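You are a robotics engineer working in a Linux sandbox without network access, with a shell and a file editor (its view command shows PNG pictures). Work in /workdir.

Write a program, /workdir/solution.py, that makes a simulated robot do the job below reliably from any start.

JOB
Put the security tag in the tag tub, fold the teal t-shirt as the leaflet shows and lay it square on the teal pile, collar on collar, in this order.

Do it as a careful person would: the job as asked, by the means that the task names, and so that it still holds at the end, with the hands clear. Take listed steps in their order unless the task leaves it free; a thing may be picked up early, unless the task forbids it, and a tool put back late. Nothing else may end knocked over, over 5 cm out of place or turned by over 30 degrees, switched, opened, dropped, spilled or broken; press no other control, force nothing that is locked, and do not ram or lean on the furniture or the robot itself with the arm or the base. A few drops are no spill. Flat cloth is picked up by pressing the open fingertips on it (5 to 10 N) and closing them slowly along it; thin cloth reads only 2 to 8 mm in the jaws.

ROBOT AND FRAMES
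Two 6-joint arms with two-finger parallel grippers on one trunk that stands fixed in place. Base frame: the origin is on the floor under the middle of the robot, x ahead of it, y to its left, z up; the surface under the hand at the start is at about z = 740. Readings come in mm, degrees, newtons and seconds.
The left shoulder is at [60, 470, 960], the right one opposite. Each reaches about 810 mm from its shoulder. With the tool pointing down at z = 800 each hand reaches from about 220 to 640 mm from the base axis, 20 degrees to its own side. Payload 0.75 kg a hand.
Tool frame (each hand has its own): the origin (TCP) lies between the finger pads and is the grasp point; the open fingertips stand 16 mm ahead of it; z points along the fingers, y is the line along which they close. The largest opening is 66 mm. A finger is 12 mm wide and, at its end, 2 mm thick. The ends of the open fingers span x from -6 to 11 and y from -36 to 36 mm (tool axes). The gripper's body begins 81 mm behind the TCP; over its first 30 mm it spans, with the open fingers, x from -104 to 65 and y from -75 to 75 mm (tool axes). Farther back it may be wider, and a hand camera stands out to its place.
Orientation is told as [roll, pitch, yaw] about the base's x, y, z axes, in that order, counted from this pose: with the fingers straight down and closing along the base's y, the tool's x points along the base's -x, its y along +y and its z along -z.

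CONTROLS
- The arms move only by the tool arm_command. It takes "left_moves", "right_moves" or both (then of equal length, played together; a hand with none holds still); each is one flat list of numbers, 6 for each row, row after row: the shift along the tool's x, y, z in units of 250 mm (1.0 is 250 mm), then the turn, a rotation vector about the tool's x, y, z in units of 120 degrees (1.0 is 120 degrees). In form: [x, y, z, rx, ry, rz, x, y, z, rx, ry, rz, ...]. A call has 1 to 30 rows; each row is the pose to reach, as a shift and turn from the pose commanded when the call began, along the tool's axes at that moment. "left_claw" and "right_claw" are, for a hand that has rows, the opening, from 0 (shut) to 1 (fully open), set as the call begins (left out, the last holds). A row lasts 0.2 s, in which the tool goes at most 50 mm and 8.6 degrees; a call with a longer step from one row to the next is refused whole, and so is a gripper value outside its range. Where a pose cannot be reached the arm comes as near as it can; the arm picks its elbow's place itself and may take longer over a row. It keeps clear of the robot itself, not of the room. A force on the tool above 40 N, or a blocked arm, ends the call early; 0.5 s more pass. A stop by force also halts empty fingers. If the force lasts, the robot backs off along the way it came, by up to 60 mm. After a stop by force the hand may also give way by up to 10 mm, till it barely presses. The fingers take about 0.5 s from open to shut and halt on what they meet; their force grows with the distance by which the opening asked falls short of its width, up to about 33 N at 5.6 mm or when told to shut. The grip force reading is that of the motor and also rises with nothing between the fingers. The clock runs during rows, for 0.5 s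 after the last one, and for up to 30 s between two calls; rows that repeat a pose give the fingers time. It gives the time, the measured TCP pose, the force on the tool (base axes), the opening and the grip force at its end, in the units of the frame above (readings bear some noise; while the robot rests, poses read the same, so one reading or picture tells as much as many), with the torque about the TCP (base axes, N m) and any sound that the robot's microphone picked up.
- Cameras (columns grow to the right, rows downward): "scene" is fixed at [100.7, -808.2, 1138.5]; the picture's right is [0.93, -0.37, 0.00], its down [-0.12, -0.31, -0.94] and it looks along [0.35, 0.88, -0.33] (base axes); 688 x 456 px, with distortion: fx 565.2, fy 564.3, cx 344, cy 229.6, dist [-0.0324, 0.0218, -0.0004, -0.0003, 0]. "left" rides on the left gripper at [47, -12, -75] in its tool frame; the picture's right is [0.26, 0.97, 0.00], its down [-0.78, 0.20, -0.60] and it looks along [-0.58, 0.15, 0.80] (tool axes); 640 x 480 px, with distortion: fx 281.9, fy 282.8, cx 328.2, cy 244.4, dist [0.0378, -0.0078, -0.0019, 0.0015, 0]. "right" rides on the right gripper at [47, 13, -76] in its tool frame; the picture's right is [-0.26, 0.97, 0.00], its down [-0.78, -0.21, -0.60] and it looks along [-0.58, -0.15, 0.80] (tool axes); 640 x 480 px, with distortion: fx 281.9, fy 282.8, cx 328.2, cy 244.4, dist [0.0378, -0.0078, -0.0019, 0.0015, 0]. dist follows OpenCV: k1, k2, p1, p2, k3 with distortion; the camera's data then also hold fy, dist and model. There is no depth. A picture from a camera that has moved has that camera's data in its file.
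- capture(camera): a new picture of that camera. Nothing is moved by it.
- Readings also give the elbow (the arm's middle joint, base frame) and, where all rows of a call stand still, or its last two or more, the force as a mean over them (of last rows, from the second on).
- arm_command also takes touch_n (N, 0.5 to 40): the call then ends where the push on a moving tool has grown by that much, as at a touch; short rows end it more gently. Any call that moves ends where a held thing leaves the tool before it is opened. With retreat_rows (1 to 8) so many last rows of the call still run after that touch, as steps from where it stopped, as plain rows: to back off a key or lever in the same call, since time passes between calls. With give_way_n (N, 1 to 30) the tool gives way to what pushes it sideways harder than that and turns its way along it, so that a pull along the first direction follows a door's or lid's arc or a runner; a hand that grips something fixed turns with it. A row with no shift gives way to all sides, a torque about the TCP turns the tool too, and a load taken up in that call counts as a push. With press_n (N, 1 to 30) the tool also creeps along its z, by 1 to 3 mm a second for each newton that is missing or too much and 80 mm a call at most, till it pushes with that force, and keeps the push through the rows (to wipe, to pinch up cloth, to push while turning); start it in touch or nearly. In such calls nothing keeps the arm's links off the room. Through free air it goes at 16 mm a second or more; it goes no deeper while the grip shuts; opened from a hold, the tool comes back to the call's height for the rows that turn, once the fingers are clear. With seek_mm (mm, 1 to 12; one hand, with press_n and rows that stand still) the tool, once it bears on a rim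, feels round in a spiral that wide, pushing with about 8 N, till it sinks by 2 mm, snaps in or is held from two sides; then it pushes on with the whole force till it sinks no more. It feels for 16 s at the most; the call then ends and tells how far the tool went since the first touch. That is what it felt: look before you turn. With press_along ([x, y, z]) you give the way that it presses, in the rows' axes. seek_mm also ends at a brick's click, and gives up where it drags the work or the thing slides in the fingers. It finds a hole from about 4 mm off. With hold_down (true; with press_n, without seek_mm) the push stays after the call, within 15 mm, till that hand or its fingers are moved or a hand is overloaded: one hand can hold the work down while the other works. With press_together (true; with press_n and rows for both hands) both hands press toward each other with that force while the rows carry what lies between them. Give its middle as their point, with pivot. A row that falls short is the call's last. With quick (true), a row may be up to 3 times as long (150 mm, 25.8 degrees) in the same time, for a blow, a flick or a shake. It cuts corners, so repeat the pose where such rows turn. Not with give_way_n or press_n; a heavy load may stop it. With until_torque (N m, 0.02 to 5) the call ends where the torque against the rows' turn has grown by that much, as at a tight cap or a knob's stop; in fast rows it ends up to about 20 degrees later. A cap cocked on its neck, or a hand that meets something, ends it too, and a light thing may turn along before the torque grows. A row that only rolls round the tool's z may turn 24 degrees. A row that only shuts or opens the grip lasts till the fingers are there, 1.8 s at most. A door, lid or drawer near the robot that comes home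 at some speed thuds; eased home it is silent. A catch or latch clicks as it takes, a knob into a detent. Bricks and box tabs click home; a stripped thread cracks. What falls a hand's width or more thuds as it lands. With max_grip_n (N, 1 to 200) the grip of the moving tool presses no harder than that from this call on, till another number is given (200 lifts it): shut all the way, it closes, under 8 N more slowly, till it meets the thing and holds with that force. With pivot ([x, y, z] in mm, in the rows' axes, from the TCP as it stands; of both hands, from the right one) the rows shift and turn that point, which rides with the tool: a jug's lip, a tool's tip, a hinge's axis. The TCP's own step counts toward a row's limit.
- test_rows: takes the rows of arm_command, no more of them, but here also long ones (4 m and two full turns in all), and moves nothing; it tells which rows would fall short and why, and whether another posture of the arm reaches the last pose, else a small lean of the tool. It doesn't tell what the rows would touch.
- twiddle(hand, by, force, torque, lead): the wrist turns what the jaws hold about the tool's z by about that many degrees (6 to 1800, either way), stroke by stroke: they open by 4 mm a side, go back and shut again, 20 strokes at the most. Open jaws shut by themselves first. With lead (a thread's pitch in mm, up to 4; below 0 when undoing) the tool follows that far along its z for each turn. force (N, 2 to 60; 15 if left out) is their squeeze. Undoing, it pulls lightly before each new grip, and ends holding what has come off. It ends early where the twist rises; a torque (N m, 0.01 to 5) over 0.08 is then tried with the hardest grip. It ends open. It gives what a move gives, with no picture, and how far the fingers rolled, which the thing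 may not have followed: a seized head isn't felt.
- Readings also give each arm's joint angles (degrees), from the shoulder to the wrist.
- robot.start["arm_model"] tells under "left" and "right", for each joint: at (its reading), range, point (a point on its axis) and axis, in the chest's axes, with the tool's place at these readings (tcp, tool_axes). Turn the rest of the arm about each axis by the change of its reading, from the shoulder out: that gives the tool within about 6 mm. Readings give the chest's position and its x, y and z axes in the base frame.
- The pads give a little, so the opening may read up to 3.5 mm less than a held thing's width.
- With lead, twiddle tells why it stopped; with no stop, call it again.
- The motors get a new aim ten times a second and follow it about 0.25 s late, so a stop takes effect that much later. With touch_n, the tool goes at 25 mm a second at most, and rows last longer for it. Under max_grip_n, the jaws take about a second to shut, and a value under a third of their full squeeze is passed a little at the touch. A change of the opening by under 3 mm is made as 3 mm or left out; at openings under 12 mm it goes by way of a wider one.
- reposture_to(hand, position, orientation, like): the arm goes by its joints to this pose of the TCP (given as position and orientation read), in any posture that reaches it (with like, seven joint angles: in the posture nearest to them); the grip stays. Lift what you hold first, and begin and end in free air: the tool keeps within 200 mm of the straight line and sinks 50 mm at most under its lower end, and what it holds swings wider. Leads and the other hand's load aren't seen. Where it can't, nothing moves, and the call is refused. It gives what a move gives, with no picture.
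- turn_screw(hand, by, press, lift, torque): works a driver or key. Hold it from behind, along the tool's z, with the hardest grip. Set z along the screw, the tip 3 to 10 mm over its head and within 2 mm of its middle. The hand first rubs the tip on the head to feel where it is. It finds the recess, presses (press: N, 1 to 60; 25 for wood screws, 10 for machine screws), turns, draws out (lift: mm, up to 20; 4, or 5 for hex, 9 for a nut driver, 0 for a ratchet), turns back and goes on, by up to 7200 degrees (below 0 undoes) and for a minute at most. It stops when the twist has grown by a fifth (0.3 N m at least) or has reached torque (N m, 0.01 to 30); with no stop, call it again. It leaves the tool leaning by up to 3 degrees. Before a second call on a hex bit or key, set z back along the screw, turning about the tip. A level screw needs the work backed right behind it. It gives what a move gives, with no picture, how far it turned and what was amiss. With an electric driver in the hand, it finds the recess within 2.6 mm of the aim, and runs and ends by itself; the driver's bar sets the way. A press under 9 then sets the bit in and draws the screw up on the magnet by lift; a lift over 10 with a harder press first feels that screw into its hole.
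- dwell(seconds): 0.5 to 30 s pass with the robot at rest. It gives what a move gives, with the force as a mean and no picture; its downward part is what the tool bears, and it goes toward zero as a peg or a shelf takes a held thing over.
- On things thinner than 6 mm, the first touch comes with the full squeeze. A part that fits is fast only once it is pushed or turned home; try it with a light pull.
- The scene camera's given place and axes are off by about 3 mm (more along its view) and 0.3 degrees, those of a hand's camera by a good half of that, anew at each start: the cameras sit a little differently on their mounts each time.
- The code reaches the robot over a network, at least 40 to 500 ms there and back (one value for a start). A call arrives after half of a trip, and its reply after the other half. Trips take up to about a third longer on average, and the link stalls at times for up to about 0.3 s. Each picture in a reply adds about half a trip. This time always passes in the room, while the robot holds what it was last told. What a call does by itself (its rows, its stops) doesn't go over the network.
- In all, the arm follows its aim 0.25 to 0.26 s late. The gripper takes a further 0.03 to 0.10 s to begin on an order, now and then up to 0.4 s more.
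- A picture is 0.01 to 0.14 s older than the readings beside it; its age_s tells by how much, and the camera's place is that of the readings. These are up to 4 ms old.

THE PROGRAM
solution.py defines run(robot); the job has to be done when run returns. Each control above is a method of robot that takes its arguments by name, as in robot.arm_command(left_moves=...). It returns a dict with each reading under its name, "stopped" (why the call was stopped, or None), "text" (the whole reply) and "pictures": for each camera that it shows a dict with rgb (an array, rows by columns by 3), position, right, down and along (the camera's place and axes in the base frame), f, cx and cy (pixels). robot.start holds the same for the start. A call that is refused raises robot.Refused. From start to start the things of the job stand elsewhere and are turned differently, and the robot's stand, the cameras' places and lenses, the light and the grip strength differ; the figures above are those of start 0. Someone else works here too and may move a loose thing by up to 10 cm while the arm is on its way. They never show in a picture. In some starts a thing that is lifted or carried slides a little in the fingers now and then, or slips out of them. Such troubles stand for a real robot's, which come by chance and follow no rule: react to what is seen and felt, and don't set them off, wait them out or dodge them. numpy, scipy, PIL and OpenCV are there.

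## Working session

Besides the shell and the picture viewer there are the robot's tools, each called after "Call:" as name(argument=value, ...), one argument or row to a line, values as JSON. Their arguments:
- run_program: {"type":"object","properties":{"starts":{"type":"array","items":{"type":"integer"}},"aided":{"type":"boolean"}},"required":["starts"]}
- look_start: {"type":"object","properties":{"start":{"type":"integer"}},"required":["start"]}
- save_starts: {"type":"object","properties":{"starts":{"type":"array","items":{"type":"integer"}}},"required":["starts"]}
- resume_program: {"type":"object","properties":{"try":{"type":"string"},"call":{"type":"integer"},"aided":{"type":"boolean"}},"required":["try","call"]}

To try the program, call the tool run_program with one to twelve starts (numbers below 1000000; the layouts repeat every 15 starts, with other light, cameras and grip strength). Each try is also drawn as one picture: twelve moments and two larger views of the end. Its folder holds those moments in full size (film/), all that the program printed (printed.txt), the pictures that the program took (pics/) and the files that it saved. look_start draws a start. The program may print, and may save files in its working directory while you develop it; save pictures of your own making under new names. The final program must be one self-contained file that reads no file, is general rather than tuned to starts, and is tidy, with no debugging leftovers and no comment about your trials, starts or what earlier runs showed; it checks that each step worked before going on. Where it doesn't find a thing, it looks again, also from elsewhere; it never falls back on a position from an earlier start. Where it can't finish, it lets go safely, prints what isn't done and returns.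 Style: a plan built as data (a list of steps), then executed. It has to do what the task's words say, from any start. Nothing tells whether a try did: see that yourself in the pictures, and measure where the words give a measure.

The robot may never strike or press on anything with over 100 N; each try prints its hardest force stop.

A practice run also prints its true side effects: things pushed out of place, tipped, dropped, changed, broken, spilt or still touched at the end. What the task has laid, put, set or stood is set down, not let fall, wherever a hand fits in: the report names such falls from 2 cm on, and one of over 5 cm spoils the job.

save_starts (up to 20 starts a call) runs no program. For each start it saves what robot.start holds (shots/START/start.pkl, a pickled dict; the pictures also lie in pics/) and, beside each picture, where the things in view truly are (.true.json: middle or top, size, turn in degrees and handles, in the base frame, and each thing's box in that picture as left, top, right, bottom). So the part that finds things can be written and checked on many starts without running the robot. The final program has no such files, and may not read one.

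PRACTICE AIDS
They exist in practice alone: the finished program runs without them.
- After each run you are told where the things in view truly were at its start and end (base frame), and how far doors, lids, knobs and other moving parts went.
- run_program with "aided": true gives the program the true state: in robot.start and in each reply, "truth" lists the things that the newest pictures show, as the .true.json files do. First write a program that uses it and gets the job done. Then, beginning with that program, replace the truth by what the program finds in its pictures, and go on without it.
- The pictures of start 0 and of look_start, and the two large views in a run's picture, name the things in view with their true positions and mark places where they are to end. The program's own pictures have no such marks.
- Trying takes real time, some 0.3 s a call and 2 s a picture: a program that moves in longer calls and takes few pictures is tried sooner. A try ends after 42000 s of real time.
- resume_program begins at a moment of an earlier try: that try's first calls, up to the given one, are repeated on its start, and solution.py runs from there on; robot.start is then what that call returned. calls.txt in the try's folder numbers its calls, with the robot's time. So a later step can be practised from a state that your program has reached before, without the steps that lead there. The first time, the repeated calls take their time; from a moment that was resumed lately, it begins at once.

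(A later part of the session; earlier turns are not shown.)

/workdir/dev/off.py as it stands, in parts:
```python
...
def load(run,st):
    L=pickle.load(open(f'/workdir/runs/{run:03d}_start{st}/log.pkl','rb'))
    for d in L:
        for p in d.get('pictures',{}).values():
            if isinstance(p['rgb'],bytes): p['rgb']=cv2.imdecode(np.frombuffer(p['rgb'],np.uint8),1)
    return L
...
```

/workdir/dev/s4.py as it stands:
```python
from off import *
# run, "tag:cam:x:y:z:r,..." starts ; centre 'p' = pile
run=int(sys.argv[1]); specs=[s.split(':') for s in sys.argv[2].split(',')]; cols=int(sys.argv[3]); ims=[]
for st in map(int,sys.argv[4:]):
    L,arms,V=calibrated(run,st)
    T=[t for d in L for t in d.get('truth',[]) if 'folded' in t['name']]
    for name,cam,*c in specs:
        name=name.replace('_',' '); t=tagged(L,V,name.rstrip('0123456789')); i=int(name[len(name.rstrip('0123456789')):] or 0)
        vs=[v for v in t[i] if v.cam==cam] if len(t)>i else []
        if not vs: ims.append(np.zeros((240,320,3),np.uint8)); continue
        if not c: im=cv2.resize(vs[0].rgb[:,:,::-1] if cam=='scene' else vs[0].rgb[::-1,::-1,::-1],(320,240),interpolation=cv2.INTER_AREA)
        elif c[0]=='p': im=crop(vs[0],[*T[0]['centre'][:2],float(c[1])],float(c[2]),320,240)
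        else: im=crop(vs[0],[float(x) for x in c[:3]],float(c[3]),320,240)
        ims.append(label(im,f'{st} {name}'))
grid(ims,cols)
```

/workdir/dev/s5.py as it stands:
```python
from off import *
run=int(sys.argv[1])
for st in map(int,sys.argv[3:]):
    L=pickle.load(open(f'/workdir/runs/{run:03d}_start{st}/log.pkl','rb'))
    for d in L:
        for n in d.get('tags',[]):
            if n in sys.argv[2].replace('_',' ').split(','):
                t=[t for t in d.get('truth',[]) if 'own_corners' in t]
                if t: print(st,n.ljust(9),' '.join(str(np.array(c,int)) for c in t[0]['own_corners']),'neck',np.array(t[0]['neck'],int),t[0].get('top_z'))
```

```bash
cd /workdir/dev; cat off.py; cat p2.py p3.py p4.py
```

```text
import sys,pickle,glob,numpy as np,cv2,time,json
sys.path.insert(0,'/workdir'); import solution as S
np.set_printoptions(precision=1,suppress=True,linewidth=200)
def load(run,st):
    L=pickle.load(open(f'/workdir/runs/{run:03d}_start{st}/log.pkl','rb'))
    for d in L:
        for p in d.get('pictures',{}).values():
            if isinstance(p['rgb'],bytes): p['rgb']=cv2.imdecode(np.frombuffer(p['rgb'],np.uint8),1)
    return L
def views(L,arms=None,mounts=None):
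    arms=arms or {h:S.Arm(h,L[0]) for h in S.SIDES}; mounts=mounts or {c:np.zeros(6) for c in ('left','right','scene')}; V=[]
    for d in L:
        if 'left_position' in d: last=d
        for c,p in d.get('pictures',{}).items():
            v=S.View(p,mounts[c],arms.get(c),last); v.cam=c; v.rgb=p['rgb']; v.n=d.get('n',0); v.pic=p; V.append(v)
    return arms,mounts,V
def truth(st): return json.load(open(f'/workdir/shots/{st%15}/pics/000_scene.true.json'))['things']
def rigid(A,B):
    a,b=A-A.mean(0),B-B.mean(0); th=np.arctan2((a[:,0]*b[:,1]-a[:,1]*b[:,0]).sum(),(a*b).sum())
    R=np.array([[np.cos(th),-np.sin(th)],[np.sin(th),np.cos(th)]]); return np.r_[B.mean(0)-R@A.mean(0),np.degrees(th)]
def shirt_pose(T):
    t=[t for t in T if 'own_corners' in t][0]
    return rigid(np.array([[26,26],[10,-251],[9,251],[96,1.]]),np.array(t['own_corners'][1:]+[t['neck']])[:,:2])
def draw(v,shapes,cols=('teal',),limit=8):
    im=v.rgb[:,:,::-1].copy(); pos,ax=v.frame()
    def px(P): return cv2.projectPoints(np.asarray(P,float).reshape(-1,3),np.zeros(3),np.zeros(3),v.matrix,v.distortion)[0][:,0]
    for c in cols:
        r,_=v.edges(c)
        if len(r):
            for q in px(np.c_[r,np.ones(len(r))]): cv2.circle(im,tuple(int(x) for x in q),1,(255,0,0),-1)
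    for s in shapes:
        seen=(s.points()-pos)@ax; ok=(seen[:,2]>15)&(np.abs(seen[:,:2]).max(1)<1.6*seen[:,2])
        if ok.sum()<3: continue
        q=px(seen[ok]).astype(np.int32)
        cv2.polylines(im,[cv2.convexHull(q) if s.solid else q],True,(0,0,255),1)
    return im if v.cam=='scene' else im[::-1,::-1]
def sheet(ims,cols=4,W=400,f='/workdir/dev/z.png'):
    ims=[cv2.resize(np.ascontiguousarray(i),(W,W*3//4),interpolation=cv2.INTER_AREA) for i in ims]
    while len(ims)%cols: ims.append(ims[0]*0)
    cv2.imwrite(f,np.vstack([np.hstack(ims[i:i+cols]) for i in range(0,len(ims),cols)]))
def calibrated(run,st):
    L=load(run,st); arms,mounts,V=views(L)
    for d in L[::-1]:
        for h in S.SIDES:
            if h+'_dbg' in d and not arms[h].offsets.any(): arms[h].offsets[:]=d[h+'_dbg']['offsets']
    return L,arms,V
def ortho(v,z=745,x0=150,x1=700,y0=-280,y1=380,s=.75):
    X,Y=np.meshgrid(np.arange(x1,x0,-1/s),np.arange(y1,y0,-1/s),indexing='ij')
    v.masks['rgb']=v.rgb[:,:,::-1].copy(); return v.sample('rgb',np.dstack([X,Y,np.full_like(X,z)])).astype(np.uint8)
def mosaic(vs,z=745,**k):
    ims=np.array([ortho(v,z,**k) for v in vs]); out=ims[0].copy()
    for im in ims[1:]:
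        dark=(out.max(2)<75)&(im.max(2)>out.max(2)); out[dark]=im[dark]
    return out
def grid(ims,cols,f='/workdir/dev/z.png'):
    ims=list(ims)
    while len(ims)%cols: ims.append(ims[0]*0)
    cv2.imwrite(f,np.vstack([np.hstack(ims[i:i+cols]) for i in range(0,len(ims),cols)]))
def label(im,t): im=np.ascontiguousarray(im); cv2.putText(im,str(t),(4,16),0,0.55,(0,0,255),2); return im
def tagged(L,V,name):
    """views taken in the captures that end at a tag"""
    out=[]
    for i,d in enumerate(L):
        if name in d.get('tags',[]):
            ns=[]
            while L[i]['call']=='capture': ns.append(L[i]['n']); i-=1
            out.append([v for v in V if v.n in ns])
    return out
def crop(v,c,r,W=400,Hh=300):
    pos,ax=v.frame(); c=(np.array(c,float)-pos)@ax; u=(c[:2]/c[2]*v.matrix[0,0]+v.matrix[:2,2]); q=int(r*v.matrix[0,0]/c[2])
    im=cv2.resize(cv2.getRectSubPix(v.rgb[:,:,::-1].copy(),(2*q,int(2*q*Hh/W)),tuple(u)),(W,Hh),interpolation=cv2.INTER_CUBIC)
    return im if v.cam=='scene' else np.ascontiguousarray(im[::-1,::-1])
def top(L,V,name,i=0,**k):
    t=tagged(L,V,name); k={**dict(x0=170,x1=720,y0=-320,y1=400,s=.55),**k}
    if len(t)<=i and i>=0 or not t: return np.zeros((len(np.arange(k['x1'],k['x0'],-1/k['s'])),len(np.arange(k['y1'],k['y0'],-1/k['s'])),3),np.uint8)
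    return mosaic([v for v in t[i] if v.cam!='scene'],k.pop('z',745),**k)


# ---------------------------------------------------------------- seeing

class View:
    """One picture, sorted into the colours of the table and of the things on it."""

    def __init__(self, picture, mount, arm=None, reading=None):
        self.mount, self.arm = mount, arm
        self.position = np.array(picture["position"], float)
        self.axes = np.array([picture["right"], picture["down"], picture["along"]], float).T
        self.matrix = np.array([[picture["f"], 0, picture["cx"]], [0, picture["fy"], picture["cy"]], [0, 0, 1]])
        self.distortion = np.array(picture["dist"], float)
        self.angles = arm.joints(*arm.read(reading)) if arm else None
        self.found = {}
        image = np.log(cv2.GaussianBlur(picture["rgb"].astype(np.float32), (0, 0), 0.8) + 6)
        red, green, blue = np.moveaxis(image, 2, 0)
        brown = (red - green > 0.08) & (red - green < 0.45) & (green - blue > 0) & (green - blue < 0.45) & (red > 4.5)
        brown &= np.abs(red - 2 * green + blue) < 0.2
        red, green, blue = np.moveaxis(image - (np.median(image[brown], axis=0) if brown.any() else 0), 2, 0)
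        cool, yellow = (green + blue) / 2 - red, green - blue
        self.levels = {"teal": cool, "yellow": yellow, "white": cool}
        masks = {"table": (np.abs(cool) < 0.16) & (np.abs(yellow) < 0.17) & (green > -0.75),
                 "teal": (cool > 0.6) & (yellow < 0) & (yellow > -0.5) & (green > -0.8),
                 "yellow": (yellow > 0.35) & (green - red > -0.15) & (green - red < 0.25) & (green > -0.6),
                 "white": (cool > 0.19) & (cool < 0.6) & (yellow < -0.08) & (green > -0.5),
                 "pale": (cool > 0.15) & (cool < 0.6) & (green > 0.15),
                 "orange": (cool < -0.1) & (red > 0)}
        self.masks = {name: cv2.morphologyEx(mask.astype(np.uint8), cv2.MORPH_OPEN, np.ones((3, 3)))
                      for name, mask in masks.items()}

    def frame(self):
        """The camera's place and axes, corrected by the calibration."""
        position, axes = self.position + self.axes @ self.mount[:3], self.axes @ rotation(self.mount[3:])
        if self.arm is None:
            return position, axes
        (read, read_axes), (true, true_axes) = self.arm.pose(self.angles), self.arm.pose(self.angles + self.arm.offsets)
        turn = true_axes @ read_axes.T
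        return true + turn @ (position - read), turn @ axes

    def sample(self, name, points):
        """A colour's mask at points of the room; 0 outside the picture."""
        position, axes = self.frame()
        x, y, z = np.moveaxis((points - position) @ axes, -1, 0)
        x, y = x / np.maximum(z, 1), y / np.maximum(z, 1)
        square = np.minimum(x * x + y * y, 3)
        k1, k2, p1, p2, _ = self.distortion
        scale = 1 + k1 * square + k2 * square ** 2
        column = self.matrix[0, 0] * (x * scale + 2 * p1 * x * y + p2 * (square + 2 * x * x)) + self.matrix[0, 2]
        row = self.matrix[1, 1] * (y * scale + 2 * p2 * x * y + p1 * (square + 2 * y * y)) + self.matrix[1, 2]
        return pick(self.masks[name], np.stack([column, row], -1)).astype(np.float32)

    def edges(self, colour):
        """Where a colour borders on what it lies on: rays (x/z, y/z) and outward directions."""
        if colour not in self.found:
            mask, level = self.masks[colour], self.levels[colour]
            contours = cv2.findContours(mask, cv2.RETR_LIST, cv2.CHAIN_APPROX_NONE)[0]
            spots = np.vstack([c[::4, 0] for c in contours if len(c) > 16] + [[[0, 0]]])
            soft = cv2.GaussianBlur(mask.astype(np.float32), (0, 0), 2.0)
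            outward = -np.stack([cv2.Sobel(soft, cv2.CV_32F, *d)[spots[:, 1], spots[:, 0]] for d in ((1, 0), (0, 1))], 1)
            outward /= np.linalg.norm(outward, axis=1, keepdims=True) + 1e-9
            across = spots[:, None] + outward[:, None] * np.arange(-2.5, 6.6, 0.5)[:, None]
            ground = self.masks["table"] | self.masks["teal"] & ~mask
            clean = (pick(mask, across[:, :1]) * pick(ground, across[:, -3:])).all(axis=1)
            profile = pick(np.exp(-level), across, cv2.INTER_LINEAR)
            inside = np.clip((profile - profile[:, -1:]) / (profile[:, :1] - profile[:, -1:] + 1e-6), 0, 1)
            pixels = spots + outward * (inside.sum(axis=1, keepdims=True) / 2 - 2.75)
            rays = cv2.undistortPoints(pixels[:, None], self.matrix, self.distortion)[:, 0]
            self.found[colour] = rays[clean], outward[clean]
        return self.found[colour]


def pick(image, pixels, mode=cv2.INTER_NEAREST):
    pixels = np.clip(pixels, -9, 9999).astype(np.float32)
    return cv2.remap(image, pixels[..., 0], pixels[..., 1], mode)


class Shape:
    """A thing's model: flat outline or convex solid, at a pose that the pictures refine."""

    def __init__(self, colour, points, pose, solid=True, play=()):
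        """play: (shifts of the points for one unit, likely units) for each way the shape may vary."""
        self.colour, self.base, self.solid = colour, np.array(points, float), solid
        self.modes = np.array([mode for mode, _ in play]).reshape(len(play), *self.base.shape)
        self.values = np.r_[pose, np.zeros(len(play))]
        self.spread = np.r_[60.0, 60.0, 25.0, [spread for _, spread in play]]
        self.support = 0.0

    @property
    def pose(self):
        return self.values[:3]

    def own_points(self):
        return self.base + np.tensordot(self.values[3:], self.modes, 1)

    def points(self):
        return placed(self.own_points(), self.pose)

    def match(self, view, limit):
        """Pairs a view's edges with sides of the silhouette: rays, ends of the sides, and noise."""
        position, axes = view.frame()
        seen = (self.points() - position) @ axes
        ahead = np.flatnonzero(seen[:, 2] > 15)
        flat = seen[:, :2] / np.maximum(seen[:, 2:], 15)
        if self.solid and len(ahead) > 2:
            first = ahead[cv2.convexHull(flat[ahead].astype(np.float32), clockwise=True, returnPoints=False).ravel()]
            second = np.roll(first, -1)
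        else:
            first = ahead[np.isin((ahead + 1) % len(seen), ahead)]
            second = (first + 1) % len(seen)
        rays, outward = view.edges(self.colour)
        if not len(first) or not len(rays):
            return rays[:0], first[:0], second[:0], np.zeros(0)
        side = flat[second] - flat[first]
        length = np.linalg.norm(side, axis=1) + 1e-9
        to = rays[:, None] - flat[first]
        share = np.clip((to * side).sum(axis=2) / length ** 2, 0, 1)
        depth = 1 / ((1 - share) / seen[first, 2] + share / seen[second, 2])
        gap = np.linalg.norm(to - share[..., None] * side, axis=2) * depth
        gap[outward @ (side[:, ::-1] * [-1, 1]).T < 0.7 * length] = np.inf
        index, nearest = np.arange(len(rays)), gap.argmin(axis=1)
        keep = gap[index, nearest] < limit
        noise = np.hypot(0.7 / view.matrix[0, 0], 1.5 / depth[index, nearest])
        return rays[keep], first[nearest][keep], second[nearest][keep], noise[keep]


def fit(shapes, views, calibration=(), limits=(45, 30, 20, 12, 8, 6, 5)):
    """Fits shapes, and the given calibration values, to the edges in the views.

    calibration lists (array, inverse covariance about zero); the arrays are changed in place.
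    """
    blocks = [(shape.values, np.diag(shape.spread ** -2)) for shape in shapes] + list(calibration)
    prior = block_diag(*[matrix for _, matrix in blocks])
    expected = np.concatenate([np.r_[shape.pose, np.zeros(len(shape.modes))] for shape in shapes]
                              + [np.zeros(len(array)) for array, _ in calibration])

    def errors(pairs):
        frames = {view: view.frame() for view in views}
        points = {shape: shape.points() for shape in shapes}
        found = []
        for (shape, view), (rays, first, second, noise) in pairs.items():
            seen = (points[shape] - frames[view][0]) @ frames[view][1]
            plane = np.cross(seen[first], seen[second])
            found.append(((plane[:, :2] * rays).sum(axis=1) + plane[:, 2]) / np.hypot(*plane[:, :2].T) / noise)
        return np.concatenate(found)

    for limit in limits:
        pairs = {(shape, view): shape.match(view, limit) for shape in shapes for view in views}
        error, slopes = errors(pairs), []
        for array, _ in blocks:
            for k in range(len(array)):
                array[k] += 0.01
                slopes.append((errors(pairs) - error) / 0.01)
                array[k] -= 0.01
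        slopes, now, change = np.array(slopes).T, np.concatenate([a for a, _ in blocks]), np.zeros(len(prior))
        for _ in range(4):
            weighted = slopes.T * 0.15 / ((limit / 5) ** 2 + (error + slopes @ change) ** 2)
            change = np.linalg.solve(weighted @ slopes + prior, prior @ (expected - now) - weighted @ error)
        for array, _ in blocks:
            array += change[:len(array)]
            change = change[len(array):]
    for shape in shapes:
        shape.support = sum(len(shape.match(view, limits[-1])[0]) for view in views)


CELL = 4.0
MAP_CORNER = np.array([120.0, -760.0])
MAP = np.stack(np.meshgrid(np.arange(120, 860, CELL), np.arange(-760, 760, CELL)), -1)


def evidence(views, colour, z):
    """A map of the table at height z: near 1 where the views show a colour, near -1 where they don't."""
    points = np.dstack([MAP, np.full(MAP.shape[:2], z)])
    present = sum(view.sample(colour, points) for view in views)
    absent = sum(view.sample(name, points) for view in views for name in ("table", "teal") if name != colour)
    return (present - absent) / (present + absent + 0.5)


def footprint(points, margin=0.0, corner=MAP_CORNER, size=MAP.shape[:2], solid=False):
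    """The cells of a map that an outline covers."""
    cells = np.zeros(size, np.uint8)
    outline = np.round((np.asarray(points)[:, :2] - corner) / CELL * 16).astype(np.int32)
    outline = cv2.convexHull(outline) if solid else outline
    cv2.fillPoly(cells, [outline], 1, shift=4)
    if margin:
        cv2.polylines(cells, [outline], True, 1, int(2 * margin / CELL), shift=4)
    return cells.astype(np.float32)


def search(chart, points, turns, solid=True):
    """The pose at which an outline best fits a map, and a score of 1 for a full fit."""
    half = int(np.linalg.norm(np.asarray(points)[:, :2], axis=1).max() / CELL) + 9
    best = np.zeros(3), -1.0
    for turn in turns:
        inner, near, outer = (footprint(placed(points, [0, 0, turn]), margin, -half * CELL, (2 * half + 1,) * 2, solid)
                              for margin in (0, 10, 26))
        pattern = inner / inner.sum() - (outer - near) / (outer - near).sum()
        _, score, _, cell = cv2.minMaxLoc(cv2.filter2D(chart, -1, pattern / 2, borderType=cv2.BORDER_CONSTANT))
        if score > best[1]:
            best = np.r_[MAP_CORNER + CELL * np.array(cell), turn], score
    return best


def rounded_box(length, width, radius, levels):
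    """Points on a box with round corners; levels lists (z, inset)."""
    return np.array([[*(np.sign(heading(corner + 45)) * (np.array([length, width]) / 2 - radius - inset)
                        + radius * heading(corner + turn)), z]
                     for z, inset in levels for corner in (0, 90, 180, 270) for turn in (0, 45, 90)])


def stretches(points, spread):
    """Play in a shape's length and width, in mm."""
    return [(np.outer(np.sign(points[:, axis]) / 2, np.eye(3)[axis]), spread) for axis in (0, 1)]


# ---------------------------------------------------------------- the things

# The shirt's own frame: x toward the collar, the origin midway between the tips of the sleeves.
# It comes face up, with the hem thrown slantwise over the chest.
RUMPLED = [(-87, 204, 742), (-73, 167, 742), (-125, 168, 743), (-180, 169, 744), (-248, 213, 746), (-276, 171, 750),
           (-232, 88, 750), (-190, 6, 750), (-146, -80, 750), (-101, -163, 749), (-76, -167, 742), (-87, -204, 742),
           (1, -262, 742), (37, -207, 742), (68, -151, 742), (109, -52, 742), (100, -35, 742), (95, 0, 742),
           (100, 35, 742), (109, 52, 742), (68, 151, 742), (37, 207, 742), (1, 262, 742)]
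THROWN_CORNER = (26, 26, 747)
COLLAR = [(109, -52, 742), (100, -35, 742), (95, 0, 742), (100, 35, 742), (109, 52, 742)]
OPEN_SIDE = [(68, 151, 742), (37, 207, 742), (1, 262, 742), (-87, 204, 742), (-74, 167, 742), (-200, 168, 742),
             (-335, 168, 742)]
FOLDED_SIDE = [(92, 94, 746), (-20, 94, 747), (-120, 94, 747), (-230, 94, 747), (-335, 94, 746)]
PACKET_SIDE = [(92, 94, 748), (-10, 94, 750), (-112, 90, 750), (-120, 45, 750)]
PILE = [(x, side * y, z) for side in (1, -1) for x, y, z in [
    (-117, 0, 746), (-114, 62, 746), (-106, 83, 746), (20, 91, 746), (90, 93, 746), (112, 53, 746),
    (-111, 0, 795), (-108, 60, 795), (-102, 84, 795), (20, 92, 795), (87, 90, 795), (98, 53, 795)]]
TUB = rounded_box(131, 81, 8, [(741, 3), (780, 0)])
TAG = np.vstack([rounded_box(60, 22, 6, [(741, 0), (750, 0)]), rounded_box(24, 24, 11, [(752, 0), (763, 4)]) + [18, 0, 0]])


def outline(near, far):
    """The outline of the shirt face down, from its two sides, each listed from the collar on."""
    middle = (np.array(near[-1]) + far[-1]) * [0.5, 0, 0.5]
    return np.vstack([COLLAR, far, middle, np.array(near[::-1]) * [1, -1, 1]])


def supple(points, spread):
    """Play in each corner of an outline, in mm."""
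    return [(np.outer(corner, axis), spread) for corner in np.eye(len(points)) for axis in np.eye(3)[:2]]


class Cell:
    """The robot, and what it knows of the table."""

    def __init__(self, robot):
        self.robot = robot
        self.hands = Hands(robot)
        self.arms = self.hands.arms
        self.mounts = {camera: np.zeros(6) for camera in (*SIDES, "scene")}
        self.views = self.take_in(robot.start)
        self.shirt = self.pile = self.tub = self.tag = None

    def take_in(self, reply):
        return [View(picture, self.mounts[camera], self.arms.get(camera), self.hands.reading)
                for camera, picture in reply["pictures"].items()]

    def look(self, *cameras):
        return [view for camera in cameras for view in self.take_in(self.robot.capture(camera=camera))]

    def look_from(self, posts):
        self.hands.go(posts, opening=OPENING)
        return self.look(*posts)

    def calibration(self):
        mount = np.diag(np.array([1.5, 1.5, 1.5, 0.15, 0.15, 0.15]) ** -2)
        return ([(arm.offsets, arm.offsets_prior()) for arm in self.arms.values()]
                + [(values, mount if camera in SIDES else mount / 3) for camera, values in self.mounts.items()])


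def find(views, colour, points, z, turns, least, mask=1.0, solid=True):
    """The shape of a thing that the views show, or None."""
    pose, score = search(evidence(views, colour, z) * mask, points, turns, solid)
    return Shape(colour, points, pose, solid) if score >= least else None


SURVEY = [{"left": way((260, 200), 1115, 0), "right": way((260, -260), 1115, 0)},
          {"left": way((400, 330), 1100, -80), "right": way((400, -330), 1100, 80)}]


def survey(cell):
    for posts in SURVEY:
        cell.views += cell.look_from(posts)
    views = cell.views
    cell.shirt = find(views, "teal", RUMPLED, 744, range(-180, 180, 5), 0.5, solid=False)
    fit([cell.shirt], views, cell.calibration(), (70, 50, 35, 25, 15, 10))
    cell.pile = find(views, "teal", PILE, 780, range(-45, 46, 6), 0.5, 1 - footprint(cell.shirt.points(), 20))
    cell.tub = find(views, "yellow", TUB, 760, range(-90, 90, 10), 0.4)
    fit([cell.shirt, cell.pile, cell.tub], views, cell.calibration(), (25, 15, 10, 7, 5))
    cell.tag = find_tag(views)


def find_tag(views, mask=1.0):
    found = find(views, "white", TAG, 750, range(-90, 90, 15), 0.4, mask)
    if found is None:
        return None
    both = [Shape("white", TAG, found.pose + [0, 0, turn]) for turn in (0, 180)]
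    for shape in both:
        fit([shape], views, limits=(12, 8, 5, 4, 1.5))
    return max(both, key=lambda shape: shape.support)


def free_spot(cell, views):
    """A bare place on the table that both hands reach."""
    bare = evidence(views, "teal", TABLE + 2) < -0.5
    room = cv2.distanceTransform(bare.astype(np.uint8), cv2.DIST_L2, 5) * CELL
    for arm in cell.arms.values():
        room[np.linalg.norm(MAP - arm.shoulder[:2], axis=2) > 580] = 0
    room[MAP[..., 0] < 280] = 0
    return MAP.reshape(-1, 2)[room.argmax()]


def move_tag(cell):
    hands = cell.hands
    spot = free_spot(cell, cell.views)
    note('tag', cell.tag.pose, 'spot', spot)
    for side in SIDES:
        yaw = wrap(cell.tag.pose[2], -30 if side == "left" else 20, 180)
        hands.go({side: way(cell.tag.pose, TABLE + 90, yaw)}, opening=OPENING)
        views = cell.look(side)
        cell.tag = find_tag(views, footprint([cell.tag.pose, cell.tag.pose], 150))
        note('tag', cell.tag.pose, cell.tag.support)
        yaw = wrap(cell.tag.pose[2], yaw, 180)
        grip = way(placed([3, 0], cell.tag.pose), TABLE + 4, yaw)
        hands.go({side: raised(grip, 35)}, opening=46)
        hands.settle([side])
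        hands.go({side: grip}, step=20)
        hands.stay([side], opening=0)
        if side == "left":
            goal = way(spot, TABLE + 5, 0)
            hands.follow({side: [raised(grip, 32), raised(goal, 32)]})
        else:
            across = wrap(cell.tub.pose[2] + 90, 0, 180)
            goal = way(cell.tub.pose, TABLE + 10, across - 40 * np.sign(across), (-max(0, 280 - cell.tub.pose[0]) / 3, 0))
            hands.follow({side: [raised(grip, 50), raised(goal, 45)]})
            cell.look(side)
        hands.settle([side])
        hands.go({side: goal}, step=20)
        hands.stay([side], opening=hands.width(side) + 9)
        hands.go({side: raised(goal, 90)})
        cell.tag.values[:3] = [*spot, cell.tag.pose[2] - yaw]
        cell.look_from({side: way((400, 300 if side == "left" else -250), 1000, -70 if side == "left" else 0)})
```

```bash
cd /workdir/dev; python s5.py 12 "ov_strip,ov_packet,packet_up,ov_end" 0 1 2 3 4 5 7 9 13; python s4.py 12 "chest_up:scene,chest_half:scene,packet_up:scene,over_pile:scene:p:900:250,on_pile:scene:p:830:200,ov_end:right:p:810:190" 6 0 3 4 5 13
```

```text
0 ov strip  [351 316 757] [404 311 759] [320 -11 767] [387  -2 748] neck [342 -96 742] 772.0
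0 ov packet [335  97 754] [380  93 754] [340  48 745] [392  29 757] neck [360 113 742] 780.0
0 packet up [258  65 742] [290  84 917] [300  40 902] [295  41 969] neck [286 114 912] 1005.0
0 ov end    [ 549 -151  742] [ 664 -275  826] [ 619 -279  816] [ 646 -338  831] neck [ 696 -272  818] 861.0
1 ov strip  [350 313 757] [398 304 763] [329   9 774] [391  -6 745] neck [349 -98 742] 780.0
1 ov packet [334  92 755] [371  91 749] [444  16 758] [394  31 760] neck [363 109 748] 787.0
1 packet up [327  71 742] [332  82 904] [323  16 995] [322   4 744] neck [319 103 917] 1017.0
1 ov end    [ 580 -235  742] [ 631 -328  815] [ 592 -429  820] [ 483 -224  741] neck [ 647 -328  814] 848.0
2 ov strip  [331 318 759] [385 278 755] [337 -12 763] [380  -4 745] neck [341 -95 742] 782.0
2 ov packet [299  92 756] [355  55 755] [391 -37 750] [352 -19 765] neck [350  62 768] 790.0
2 packet up [273  35 757] [327  16 754] [276 -17 981] [266  -2 955] neck [303  50 927] 1015.0
2 ov end    [ 446 -227  757] [ 502 -270  753] [ 496 -470  816] [ 514 -427  823] neck [ 584 -420  804] 843.0
3 ov strip  [339 308 759] [411 303 760] [309 -18 771] [387 -12 745] neck [ 347 -104  742] 774.0
3 ov packet [328  30 750] [391  24 757] [384 -72 749] [363 -60 765] neck [366  38 747] 781.0
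3 packet up [315 -37 753] [366 -31 753] [315 -59 884] [315 -57 793] neck [321   2 926] 1039.0
3 ov end    [ 449 -200  749] [ 501 -206  748] [ 462 -286  824] [ 440 -233  786] neck [ 549 -309  804] 847.0
4 ov strip  [352 319 752] [406 315 757] [322  14 769] [385   4 745] neck [351 -91 742] 777.0
4 ov packet [343  32 750] [392  20 748] [349 -18 745] [375 -52 767] neck [377  34 760] 788.0
4 packet up [345  14 814] [388 -25 807] [352   7 859] [385  10 897] neck [370  18 828] 1031.0
4 ov end    [ 654 -287  809] [ 613 -345  804] [ 621 -327  830] [ 606 -359  842] neck [ 651 -325  820] 861.0
5 ov strip  [360 309 756] [422 308 757] [339  -8 767] [385  -4 747] neck [346 -94 742] 767.0
5 ov packet [335 102 752] [397 114 754] [437  81 746] [337  29 748] neck [356 119 746] 785.0
5 packet up [369 107 842] [352  54 792] [437  38 799] [372  94 920] neck [395 146 843] 1029.0
5 ov end    [ 535 -364  816] [ 512 -371  808] [ 578 -475  766] [ 465 -387  830] neck [ 541 -377  817] 859.0
7 ov strip  [346 307 753] [398 311 765] [298 -11 776] [393  -8 746] neck [353 -98 742] 776.0
7 ov packet [333  68 753] [378  75 758] [409 -21 749] [316 -81 759] neck [358  61 755] 792.0
7 packet up [309  50 755] [299  55 948] [ 287  -32 1002] [277 -72 741] neck [281  48 948] 1041.0
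7 ov end    [ 682 -246  746] [ 631 -357  809] [ 535 -368  817] [ 555 -173  741] neck [ 633 -333  820] 850.0
9 ov strip  [345 320 757] [417 329 749] [319  19 783] [369   3 748] neck [358 -81 742] 783.0
9 ov packet [324  49 751] [390  50 749] [379 -56 749] [341 -30 747] neck [361  48 746] 795.0
9 packet up [288  50 765] [336   3 933] [293 -42 976] [308 -37 753] neck [304  37 910] 1029.0
9 ov end    [ 504 -239  742] [ 552 -351  807] [ 468 -394  826] [ 384 -247  746] neck [ 537 -311  804] 851.0
13 ov strip  [350 309 756] [399 322 750] [336  16 774] [394  -3 745] neck [357 -91 742] 774.0
13 ov packet [333  91 749] [385 101 750] [434 -32 744] [319  35 750] neck [364  88 757] 788.0
13 packet up [348  20 769] [385  73 822] [403   3 905] [301  37 772] neck [409 103 863] 1038.0
13 ov end    [ 561 -307  798] [ 547 -414  815] [ 466 -468  810] [ 577 -317  799] neck [ 532 -442  837] 852.0
```

View /workdir/dev/z.png

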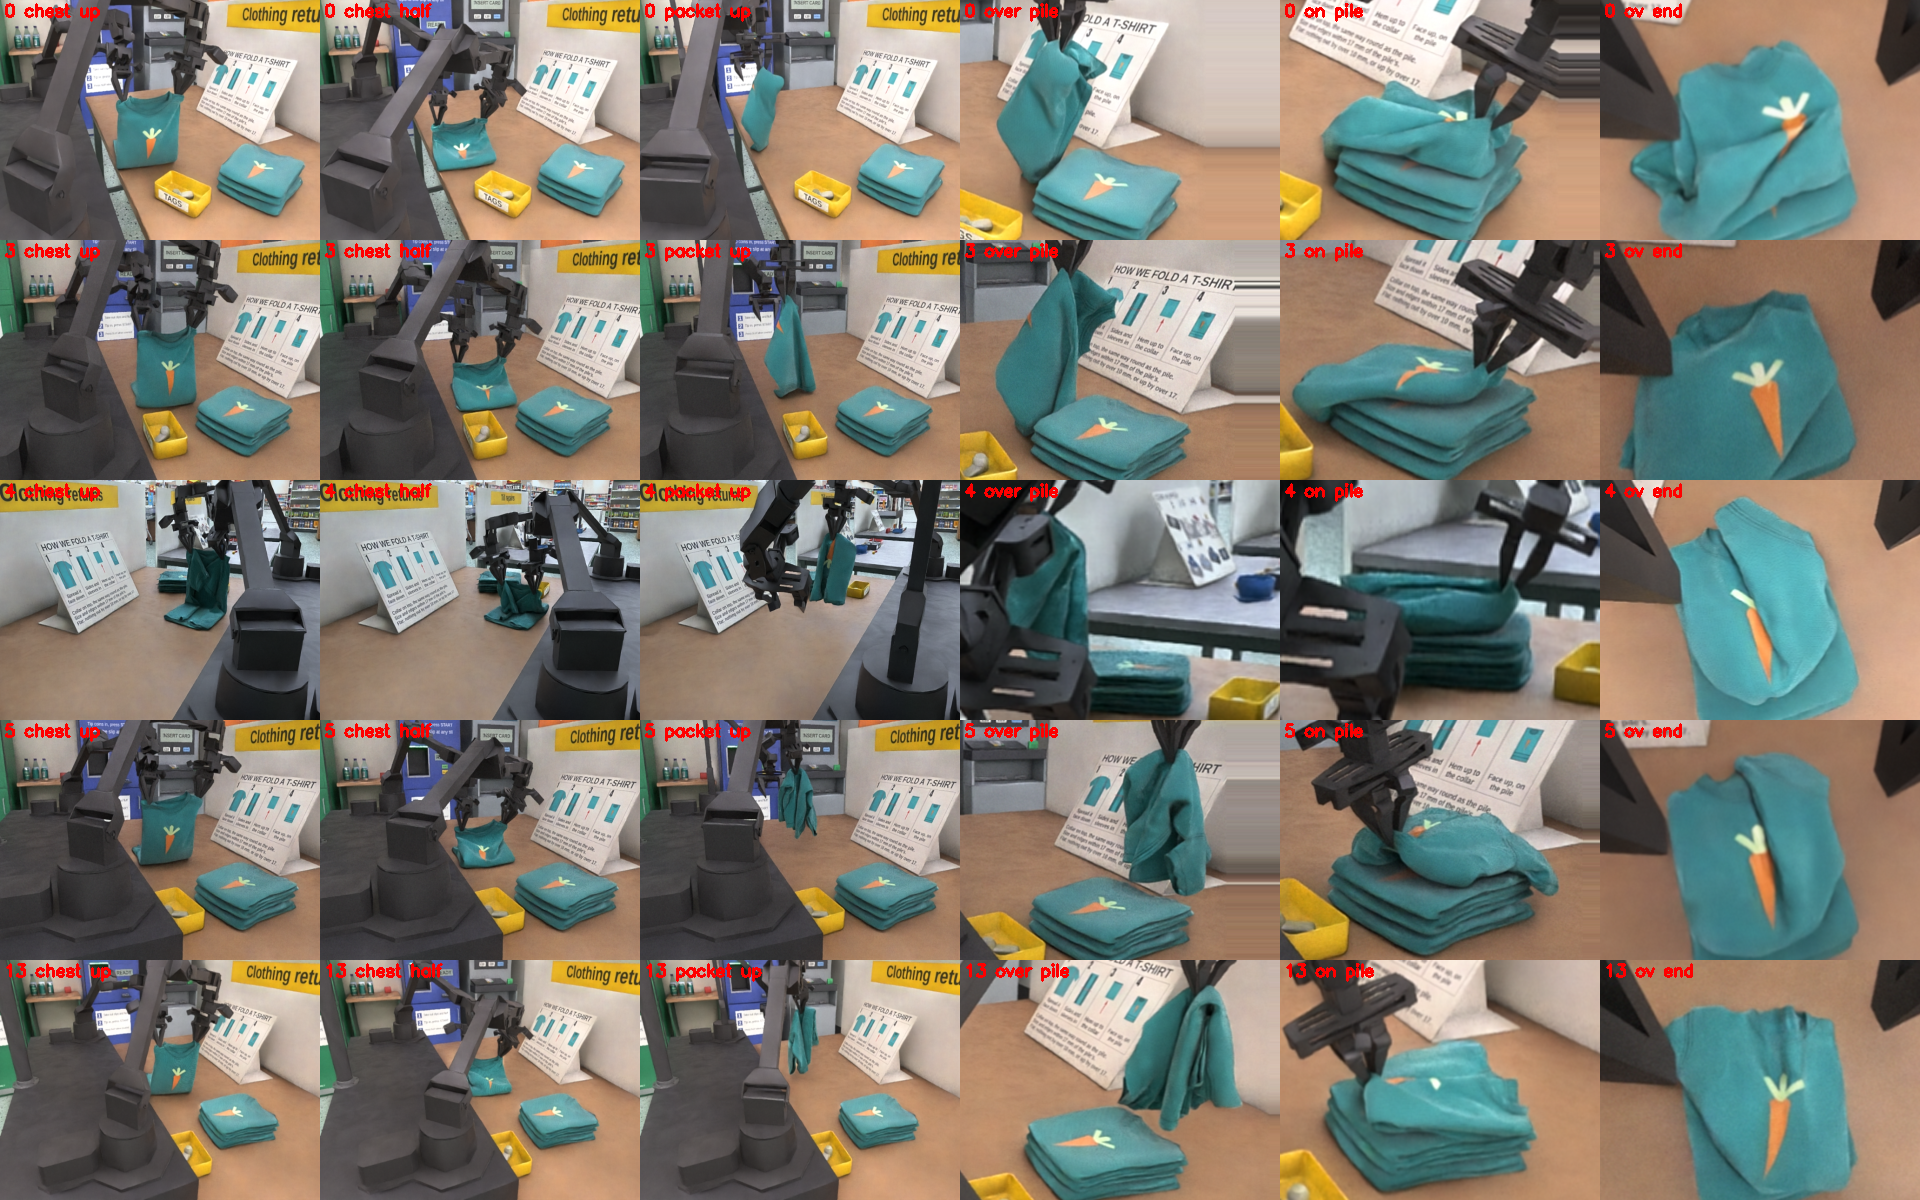

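```bash
cd /workdir/dev; cat > u1.py <<'E'
import pickle,glob,numpy as np,json
T=json.load(open('/workdir/shots/0/pics/000_scene.true.json'))
print(json.dumps(T)[:3500])
for f in sorted(glob.glob('/workdir/runs/01[12]_start*/log.pkl')):
    L=pickle.load(open(f,'rb')); D={}
    for d in L:
        for t in d.get('truth',[]):
            if 'folded' in t['name'] or 'pile' in t['name']: D.setdefault(t['name'],[]).append([*t['centre'],t.get('turn',t.get('yaw',0)) or 0])
    print(f[14:27],{k:(len(v),np.ptp(np.array(v,float),axis=0).round(1).tolist()) for k,v in D.items()})
E
python u1.py; ls /workdir/runs/012_start0
```

```text
{"time_s": 0.0, "things": [{"name": "security tag", "centre": [411.0, 321.0, 751.0], "size": [60.0, 25.0, 23.0], "yaw": -129.0, "tilt": 0, "foot_top_z": [740.0, 763.0], "box": [273, 215, 291, 229]}, {"name": "tag tub", "top": [371.0, -288.0, 744.0], "size": [124.0, 74.0], "yaw": -61.0}, {"name": "teal t-shirt", "centre": [501.0, 142.0, 744.0], "corners": [[690.0, 96.0, 742.0], [532.0, 388.0, 742.0], [276.0, 265.0, 751.0], [609.0, -124.0, 743.0]], "top_z": 758.0, "own_corners": [[294.0, 305.0, 745.0], [593.0, 162.0, 747.0], [618.0, -115.0, 743.0], [543.0, 382.0, 741.0]], "lies_open": 0.75, "neck": [666.0, 147.0, 742.0], "box": [225, 207, 479, 292]}, {"name": "tag tub", "centre": [371.0, -288.0, 760.0], "size": [130.0, 80.0, 40.0], "yaw": -61.0, "tilt": 0, "foot_top_z": [740.0, 780.0], "box": [333, 324, 455, 414]}, {"name": "folded teal t-shirt", "centre": [610.0, -310.0, 792.0], "size": [189.0, 229.0, 21.0], "yaw": -62.0, "tilt": 0, "foot_top_z": [782.0, 802.0], "box": [470, 273, 657, 377]}, {"name": "folded teal t-shirt", "centre": [612.0, -307.0, 771.0], "size": [189.0, 229.0, 21.0], "yaw": -61.0, "tilt": 0, "foot_top_z": [758.0, 783.0], "box": [467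, 327, 648, 390]}, {"name": "folded teal t-shirt", "centre": [611.0, -316.0, 750.0], "size": [189.0, 229.0, 21.0], "yaw": -64.0, "tilt": 0, "foot_top_z": [738.0, 762.0], "box": [465, 335, 652, 410]}]}
011_start0/lo {'folded teal t-shirt': (278, [2.0, 9.0, 42.0, 3.0])}
011_start1/lo {'folded teal t-shirt': (268, [5.0, 8.0, 42.0, 2.0])}
011_start12/l {'folded teal t-shirt': (175, [4.0, 7.0, 42.0, 3.0])}
011_start13/l {'folded teal t-shirt': (281, [6.0, 8.0, 42.0, 3.0])}
011_start2/lo {'folded teal t-shirt': (249, [7.0, 9.0, 42.0, 2.0])}
011_start3/lo {'folded teal t-shirt': (295, [3.0, 6.0, 42.0, 2.0])}
011_start4/lo {'folded teal t-shirt': (280, [5.0, 6.0, 42.0, 2.0])}
011_start5/lo {'folded teal t-shirt': (290, [5.0, 9.0, 42.0, 2.0])}
011_start6/lo {'folded teal t-shirt': (297, [6.0, 8.0, 42.0, 2.0])}
011_start7/lo {'folded teal t-shirt': (262, [7.0, 2.0, 42.0, 3.0])}
011_start8/lo {'folded teal t-shirt': (299, [7.0, 8.0, 42.0, 3.0])}
011_start9/lo {'folded teal t-shirt': (293, [4.0, 6.0, 42.0, 3.0])}
012_start0/lo {'folded teal t-shirt': (307, [2.0, 9.0, 42.0, 3.0])}
012_start1/lo {'folded teal t-shirt': (296, [5.0, 8.0, 42.0, 2.0])}
012_start12/l {'folded teal t-shirt': (44, [4.0, 7.0, 42.0, 3.0])}
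012_start13/l {'folded teal t-shirt': (327, [6.0, 8.0, 42.0, 3.0])}
012_start2/lo {'folded teal t-shirt': (268, [7.0, 9.0, 42.0, 2.0])}
012_start3/lo {'folded teal t-shirt': (329, [3.0, 6.0, 42.0, 2.0])}
012_start4/lo {'folded teal t-shirt': (303, [5.0, 6.0, 42.0, 2.0])}
012_start5/lo {'folded teal t-shirt': (311, [5.0, 9.0, 42.0, 2.0])}
012_start6/lo {'folded teal t-shirt': (212, [6.0, 8.0, 42.0, 2.0])}
012_start7/lo {'folded teal t-shirt': (315, [7.0, 2.0, 42.0, 3.0])}
012_start8/lo {'folded teal t-shirt': (243, [7.0, 8.0, 42.0, 3.0])}
012_start9/lo {'folded teal t-shirt': (318, [4.0, 6.0, 42.0, 3.0])}
calls.txt
film
film.png
log.pkl
notes.txt
pics
printed.txt
solution.py
```

```bash
cd /workdir/dev; cat > u1.py <<'E'
import pickle,glob,numpy as np,json
for f in sorted(glob.glob('/workdir/runs/012_start*/log.pkl')):
    L=pickle.load(open(f,'rb')); D=set()
    for d in L:
        for t in d.get('truth',[]):
            if 'folded' in t['name']: D.add((*t['centre'][::-1],t['yaw'],t['tilt']))
    print(f[14:27],len(D),sorted(D))
for k in range(15):
    T=json.load(open(f'/workdir/shots/{k}/pics/000_scene.true.json'))['things']
    print(k,[(t['name'],t['centre'][:2],t.get('yaw')) for t in T if 'centre' in t and t['name'] not in('teal t-shirt','security tag') and not('folded' in t['name'] and t['centre'][2]<785)])
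E
python u1.py
```

```text
012_start0/lo 3 [(750.0, -316.0, 611.0, -64.0, 0), (771.0, -307.0, 612.0, -61.0, 0), (792.0, -310.0, 610.0, -62.0, 0)]
012_start1/lo 3 [(750.0, -368.0, 568.0, -76.0, 0), (771.0, -362.0, 571.0, -74.0, 0), (792.0, -370.0, 566.0, -75.0, 0)]
012_start12/l 3 [(750.0, -481.0, 483.0, -75.0, 0), (771.0, -475.0, 486.0, -72.0, 0), (792.0, -482.0, 482.0, -73.0, 0)]
012_start13/l 4 [(750.0, -392.0, 459.0, -97.0, 0), (771.0, -384.0, 465.0, -94.0, 0), (792.0, -386.0, 459.0, -95.0, 0), (792.0, -386.0, 460.0, -95.0, 0)]
012_start2/lo 3 [(750.0, -422.0, 517.0, -89.0, 0), (771.0, -413.0, 522.0, -87.0, 0), (792.0, -421.0, 515.0, -88.0, 0)]
012_start3/lo 3 [(750.0, -340.0, 501.0, -69.0, 0), (771.0, -334.0, 503.0, -67.0, 0), (792.0, -337.0, 500.0, -68.0, 0)]
012_start4/lo 3 [(750.0, -356.0, 557.0, -74.0, 0), (771.0, -351.0, 560.0, -72.0, 0), (792.0, -357.0, 555.0, -73.0, 0)]
012_start5/lo 3 [(750.0, -399.0, 449.0, -77.0, 0), (771.0, -393.0, 452.0, -75.0, 0), (792.0, -402.0, 447.0, -76.0, 0)]
012_start6/lo 3 [(750.0, -327.0, 491.0, -94.0, 0), (771.0, -319.0, 497.0, -92.0, 0), (792.0, -322.0, 491.0, -93.0, 0)]
012_start7/lo 3 [(750.0, -321.0, 556.0, -109.0, 0), (771.0, -319.0, 563.0, -106.0, 0), (792.0, -319.0, 558.0, -107.0, 0)]
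012_start8/lo 3 [(750.0, -310.0, 546.0, -90.0, 0), (771.0, -302.0, 552.0, -87.0, 0), (792.0, -309.0, 545.0, -88.0, 0)]
012_start9/lo 3 [(750.0, -371.0, 469.0, -73.0, 0), (771.0, -365.0, 472.0, -70.0, 0), (792.0, -371.0, 468.0, -71.0, 0)]
0 [('tag tub', [371.0, -288.0], -61.0), ('folded teal t-shirt', [610.0, -310.0], -62.0)]
1 [('tag tub', [343.0, -331.0], -99.0), ('folded teal t-shirt', [566.0, -370.0], -75.0), ('folding leaflet', [762.0, -4.0], -89.0)]
2 [('tag tub', [327.0, -330.0], -95.0)]
3 [('tag tub', [269.0, -329.0], -92.0), ('folded teal t-shirt', [500.0, -337.0], -68.0)]
4 [('tag tub', [350.0, -366.0], -90.0), ('folded teal t-shirt', [555.0, -357.0], -73.0)]
5 [('folded teal t-shirt', [447.0, -402.0], -76.0), ('tag tub', [242.0, -412.0], -84.0), ('folding leaflet', [738.0, -92.0], -89.0)]
6 [('tag tub', [282.0, -323.0], -103.0), ('folded teal t-shirt', [491.0, -322.0], -93.0)]
7 [('tag tub', [326.0, -330.0], -89.0), ('folded teal t-shirt', [558.0, -319.0], -107.0)]
8 [('tag tub', [300.0, -336.0], -99.0), ('folded teal t-shirt', [545.0, -309.0], -88.0)]
9 [('tag tub', [260.0, -351.0], -85.0), ('folded teal t-shirt', [468.0, -371.0], -71.0)]
10 [('tag tub', [305.0, -334.0], -117.0), ('folded teal t-shirt', [526.0, -467.0], -96.0)]
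11 [('tag tub', [236.0, -293.0], -90.0), ('folded teal t-shirt', [433.0, -312.0], -90.0)]
12 [('tag tub', [264.0, -344.0], -95.0), ('folded teal t-shirt', [482.0, -482.0], -73.0)]
13 [('folded teal t-shirt', [460.0, -386.0], -95.0), ('tag tub', [227.0, -449.0], -94.0), ('folding leaflet', [766.0, 49.0], -94.0)]
14 [('folding leaflet', [742.0, 157.0], -97.0), ('tag tub', [256.0, -289.0], -67.0), ('folded teal t-shirt', [476.0, -328.0], -98.0)]
```

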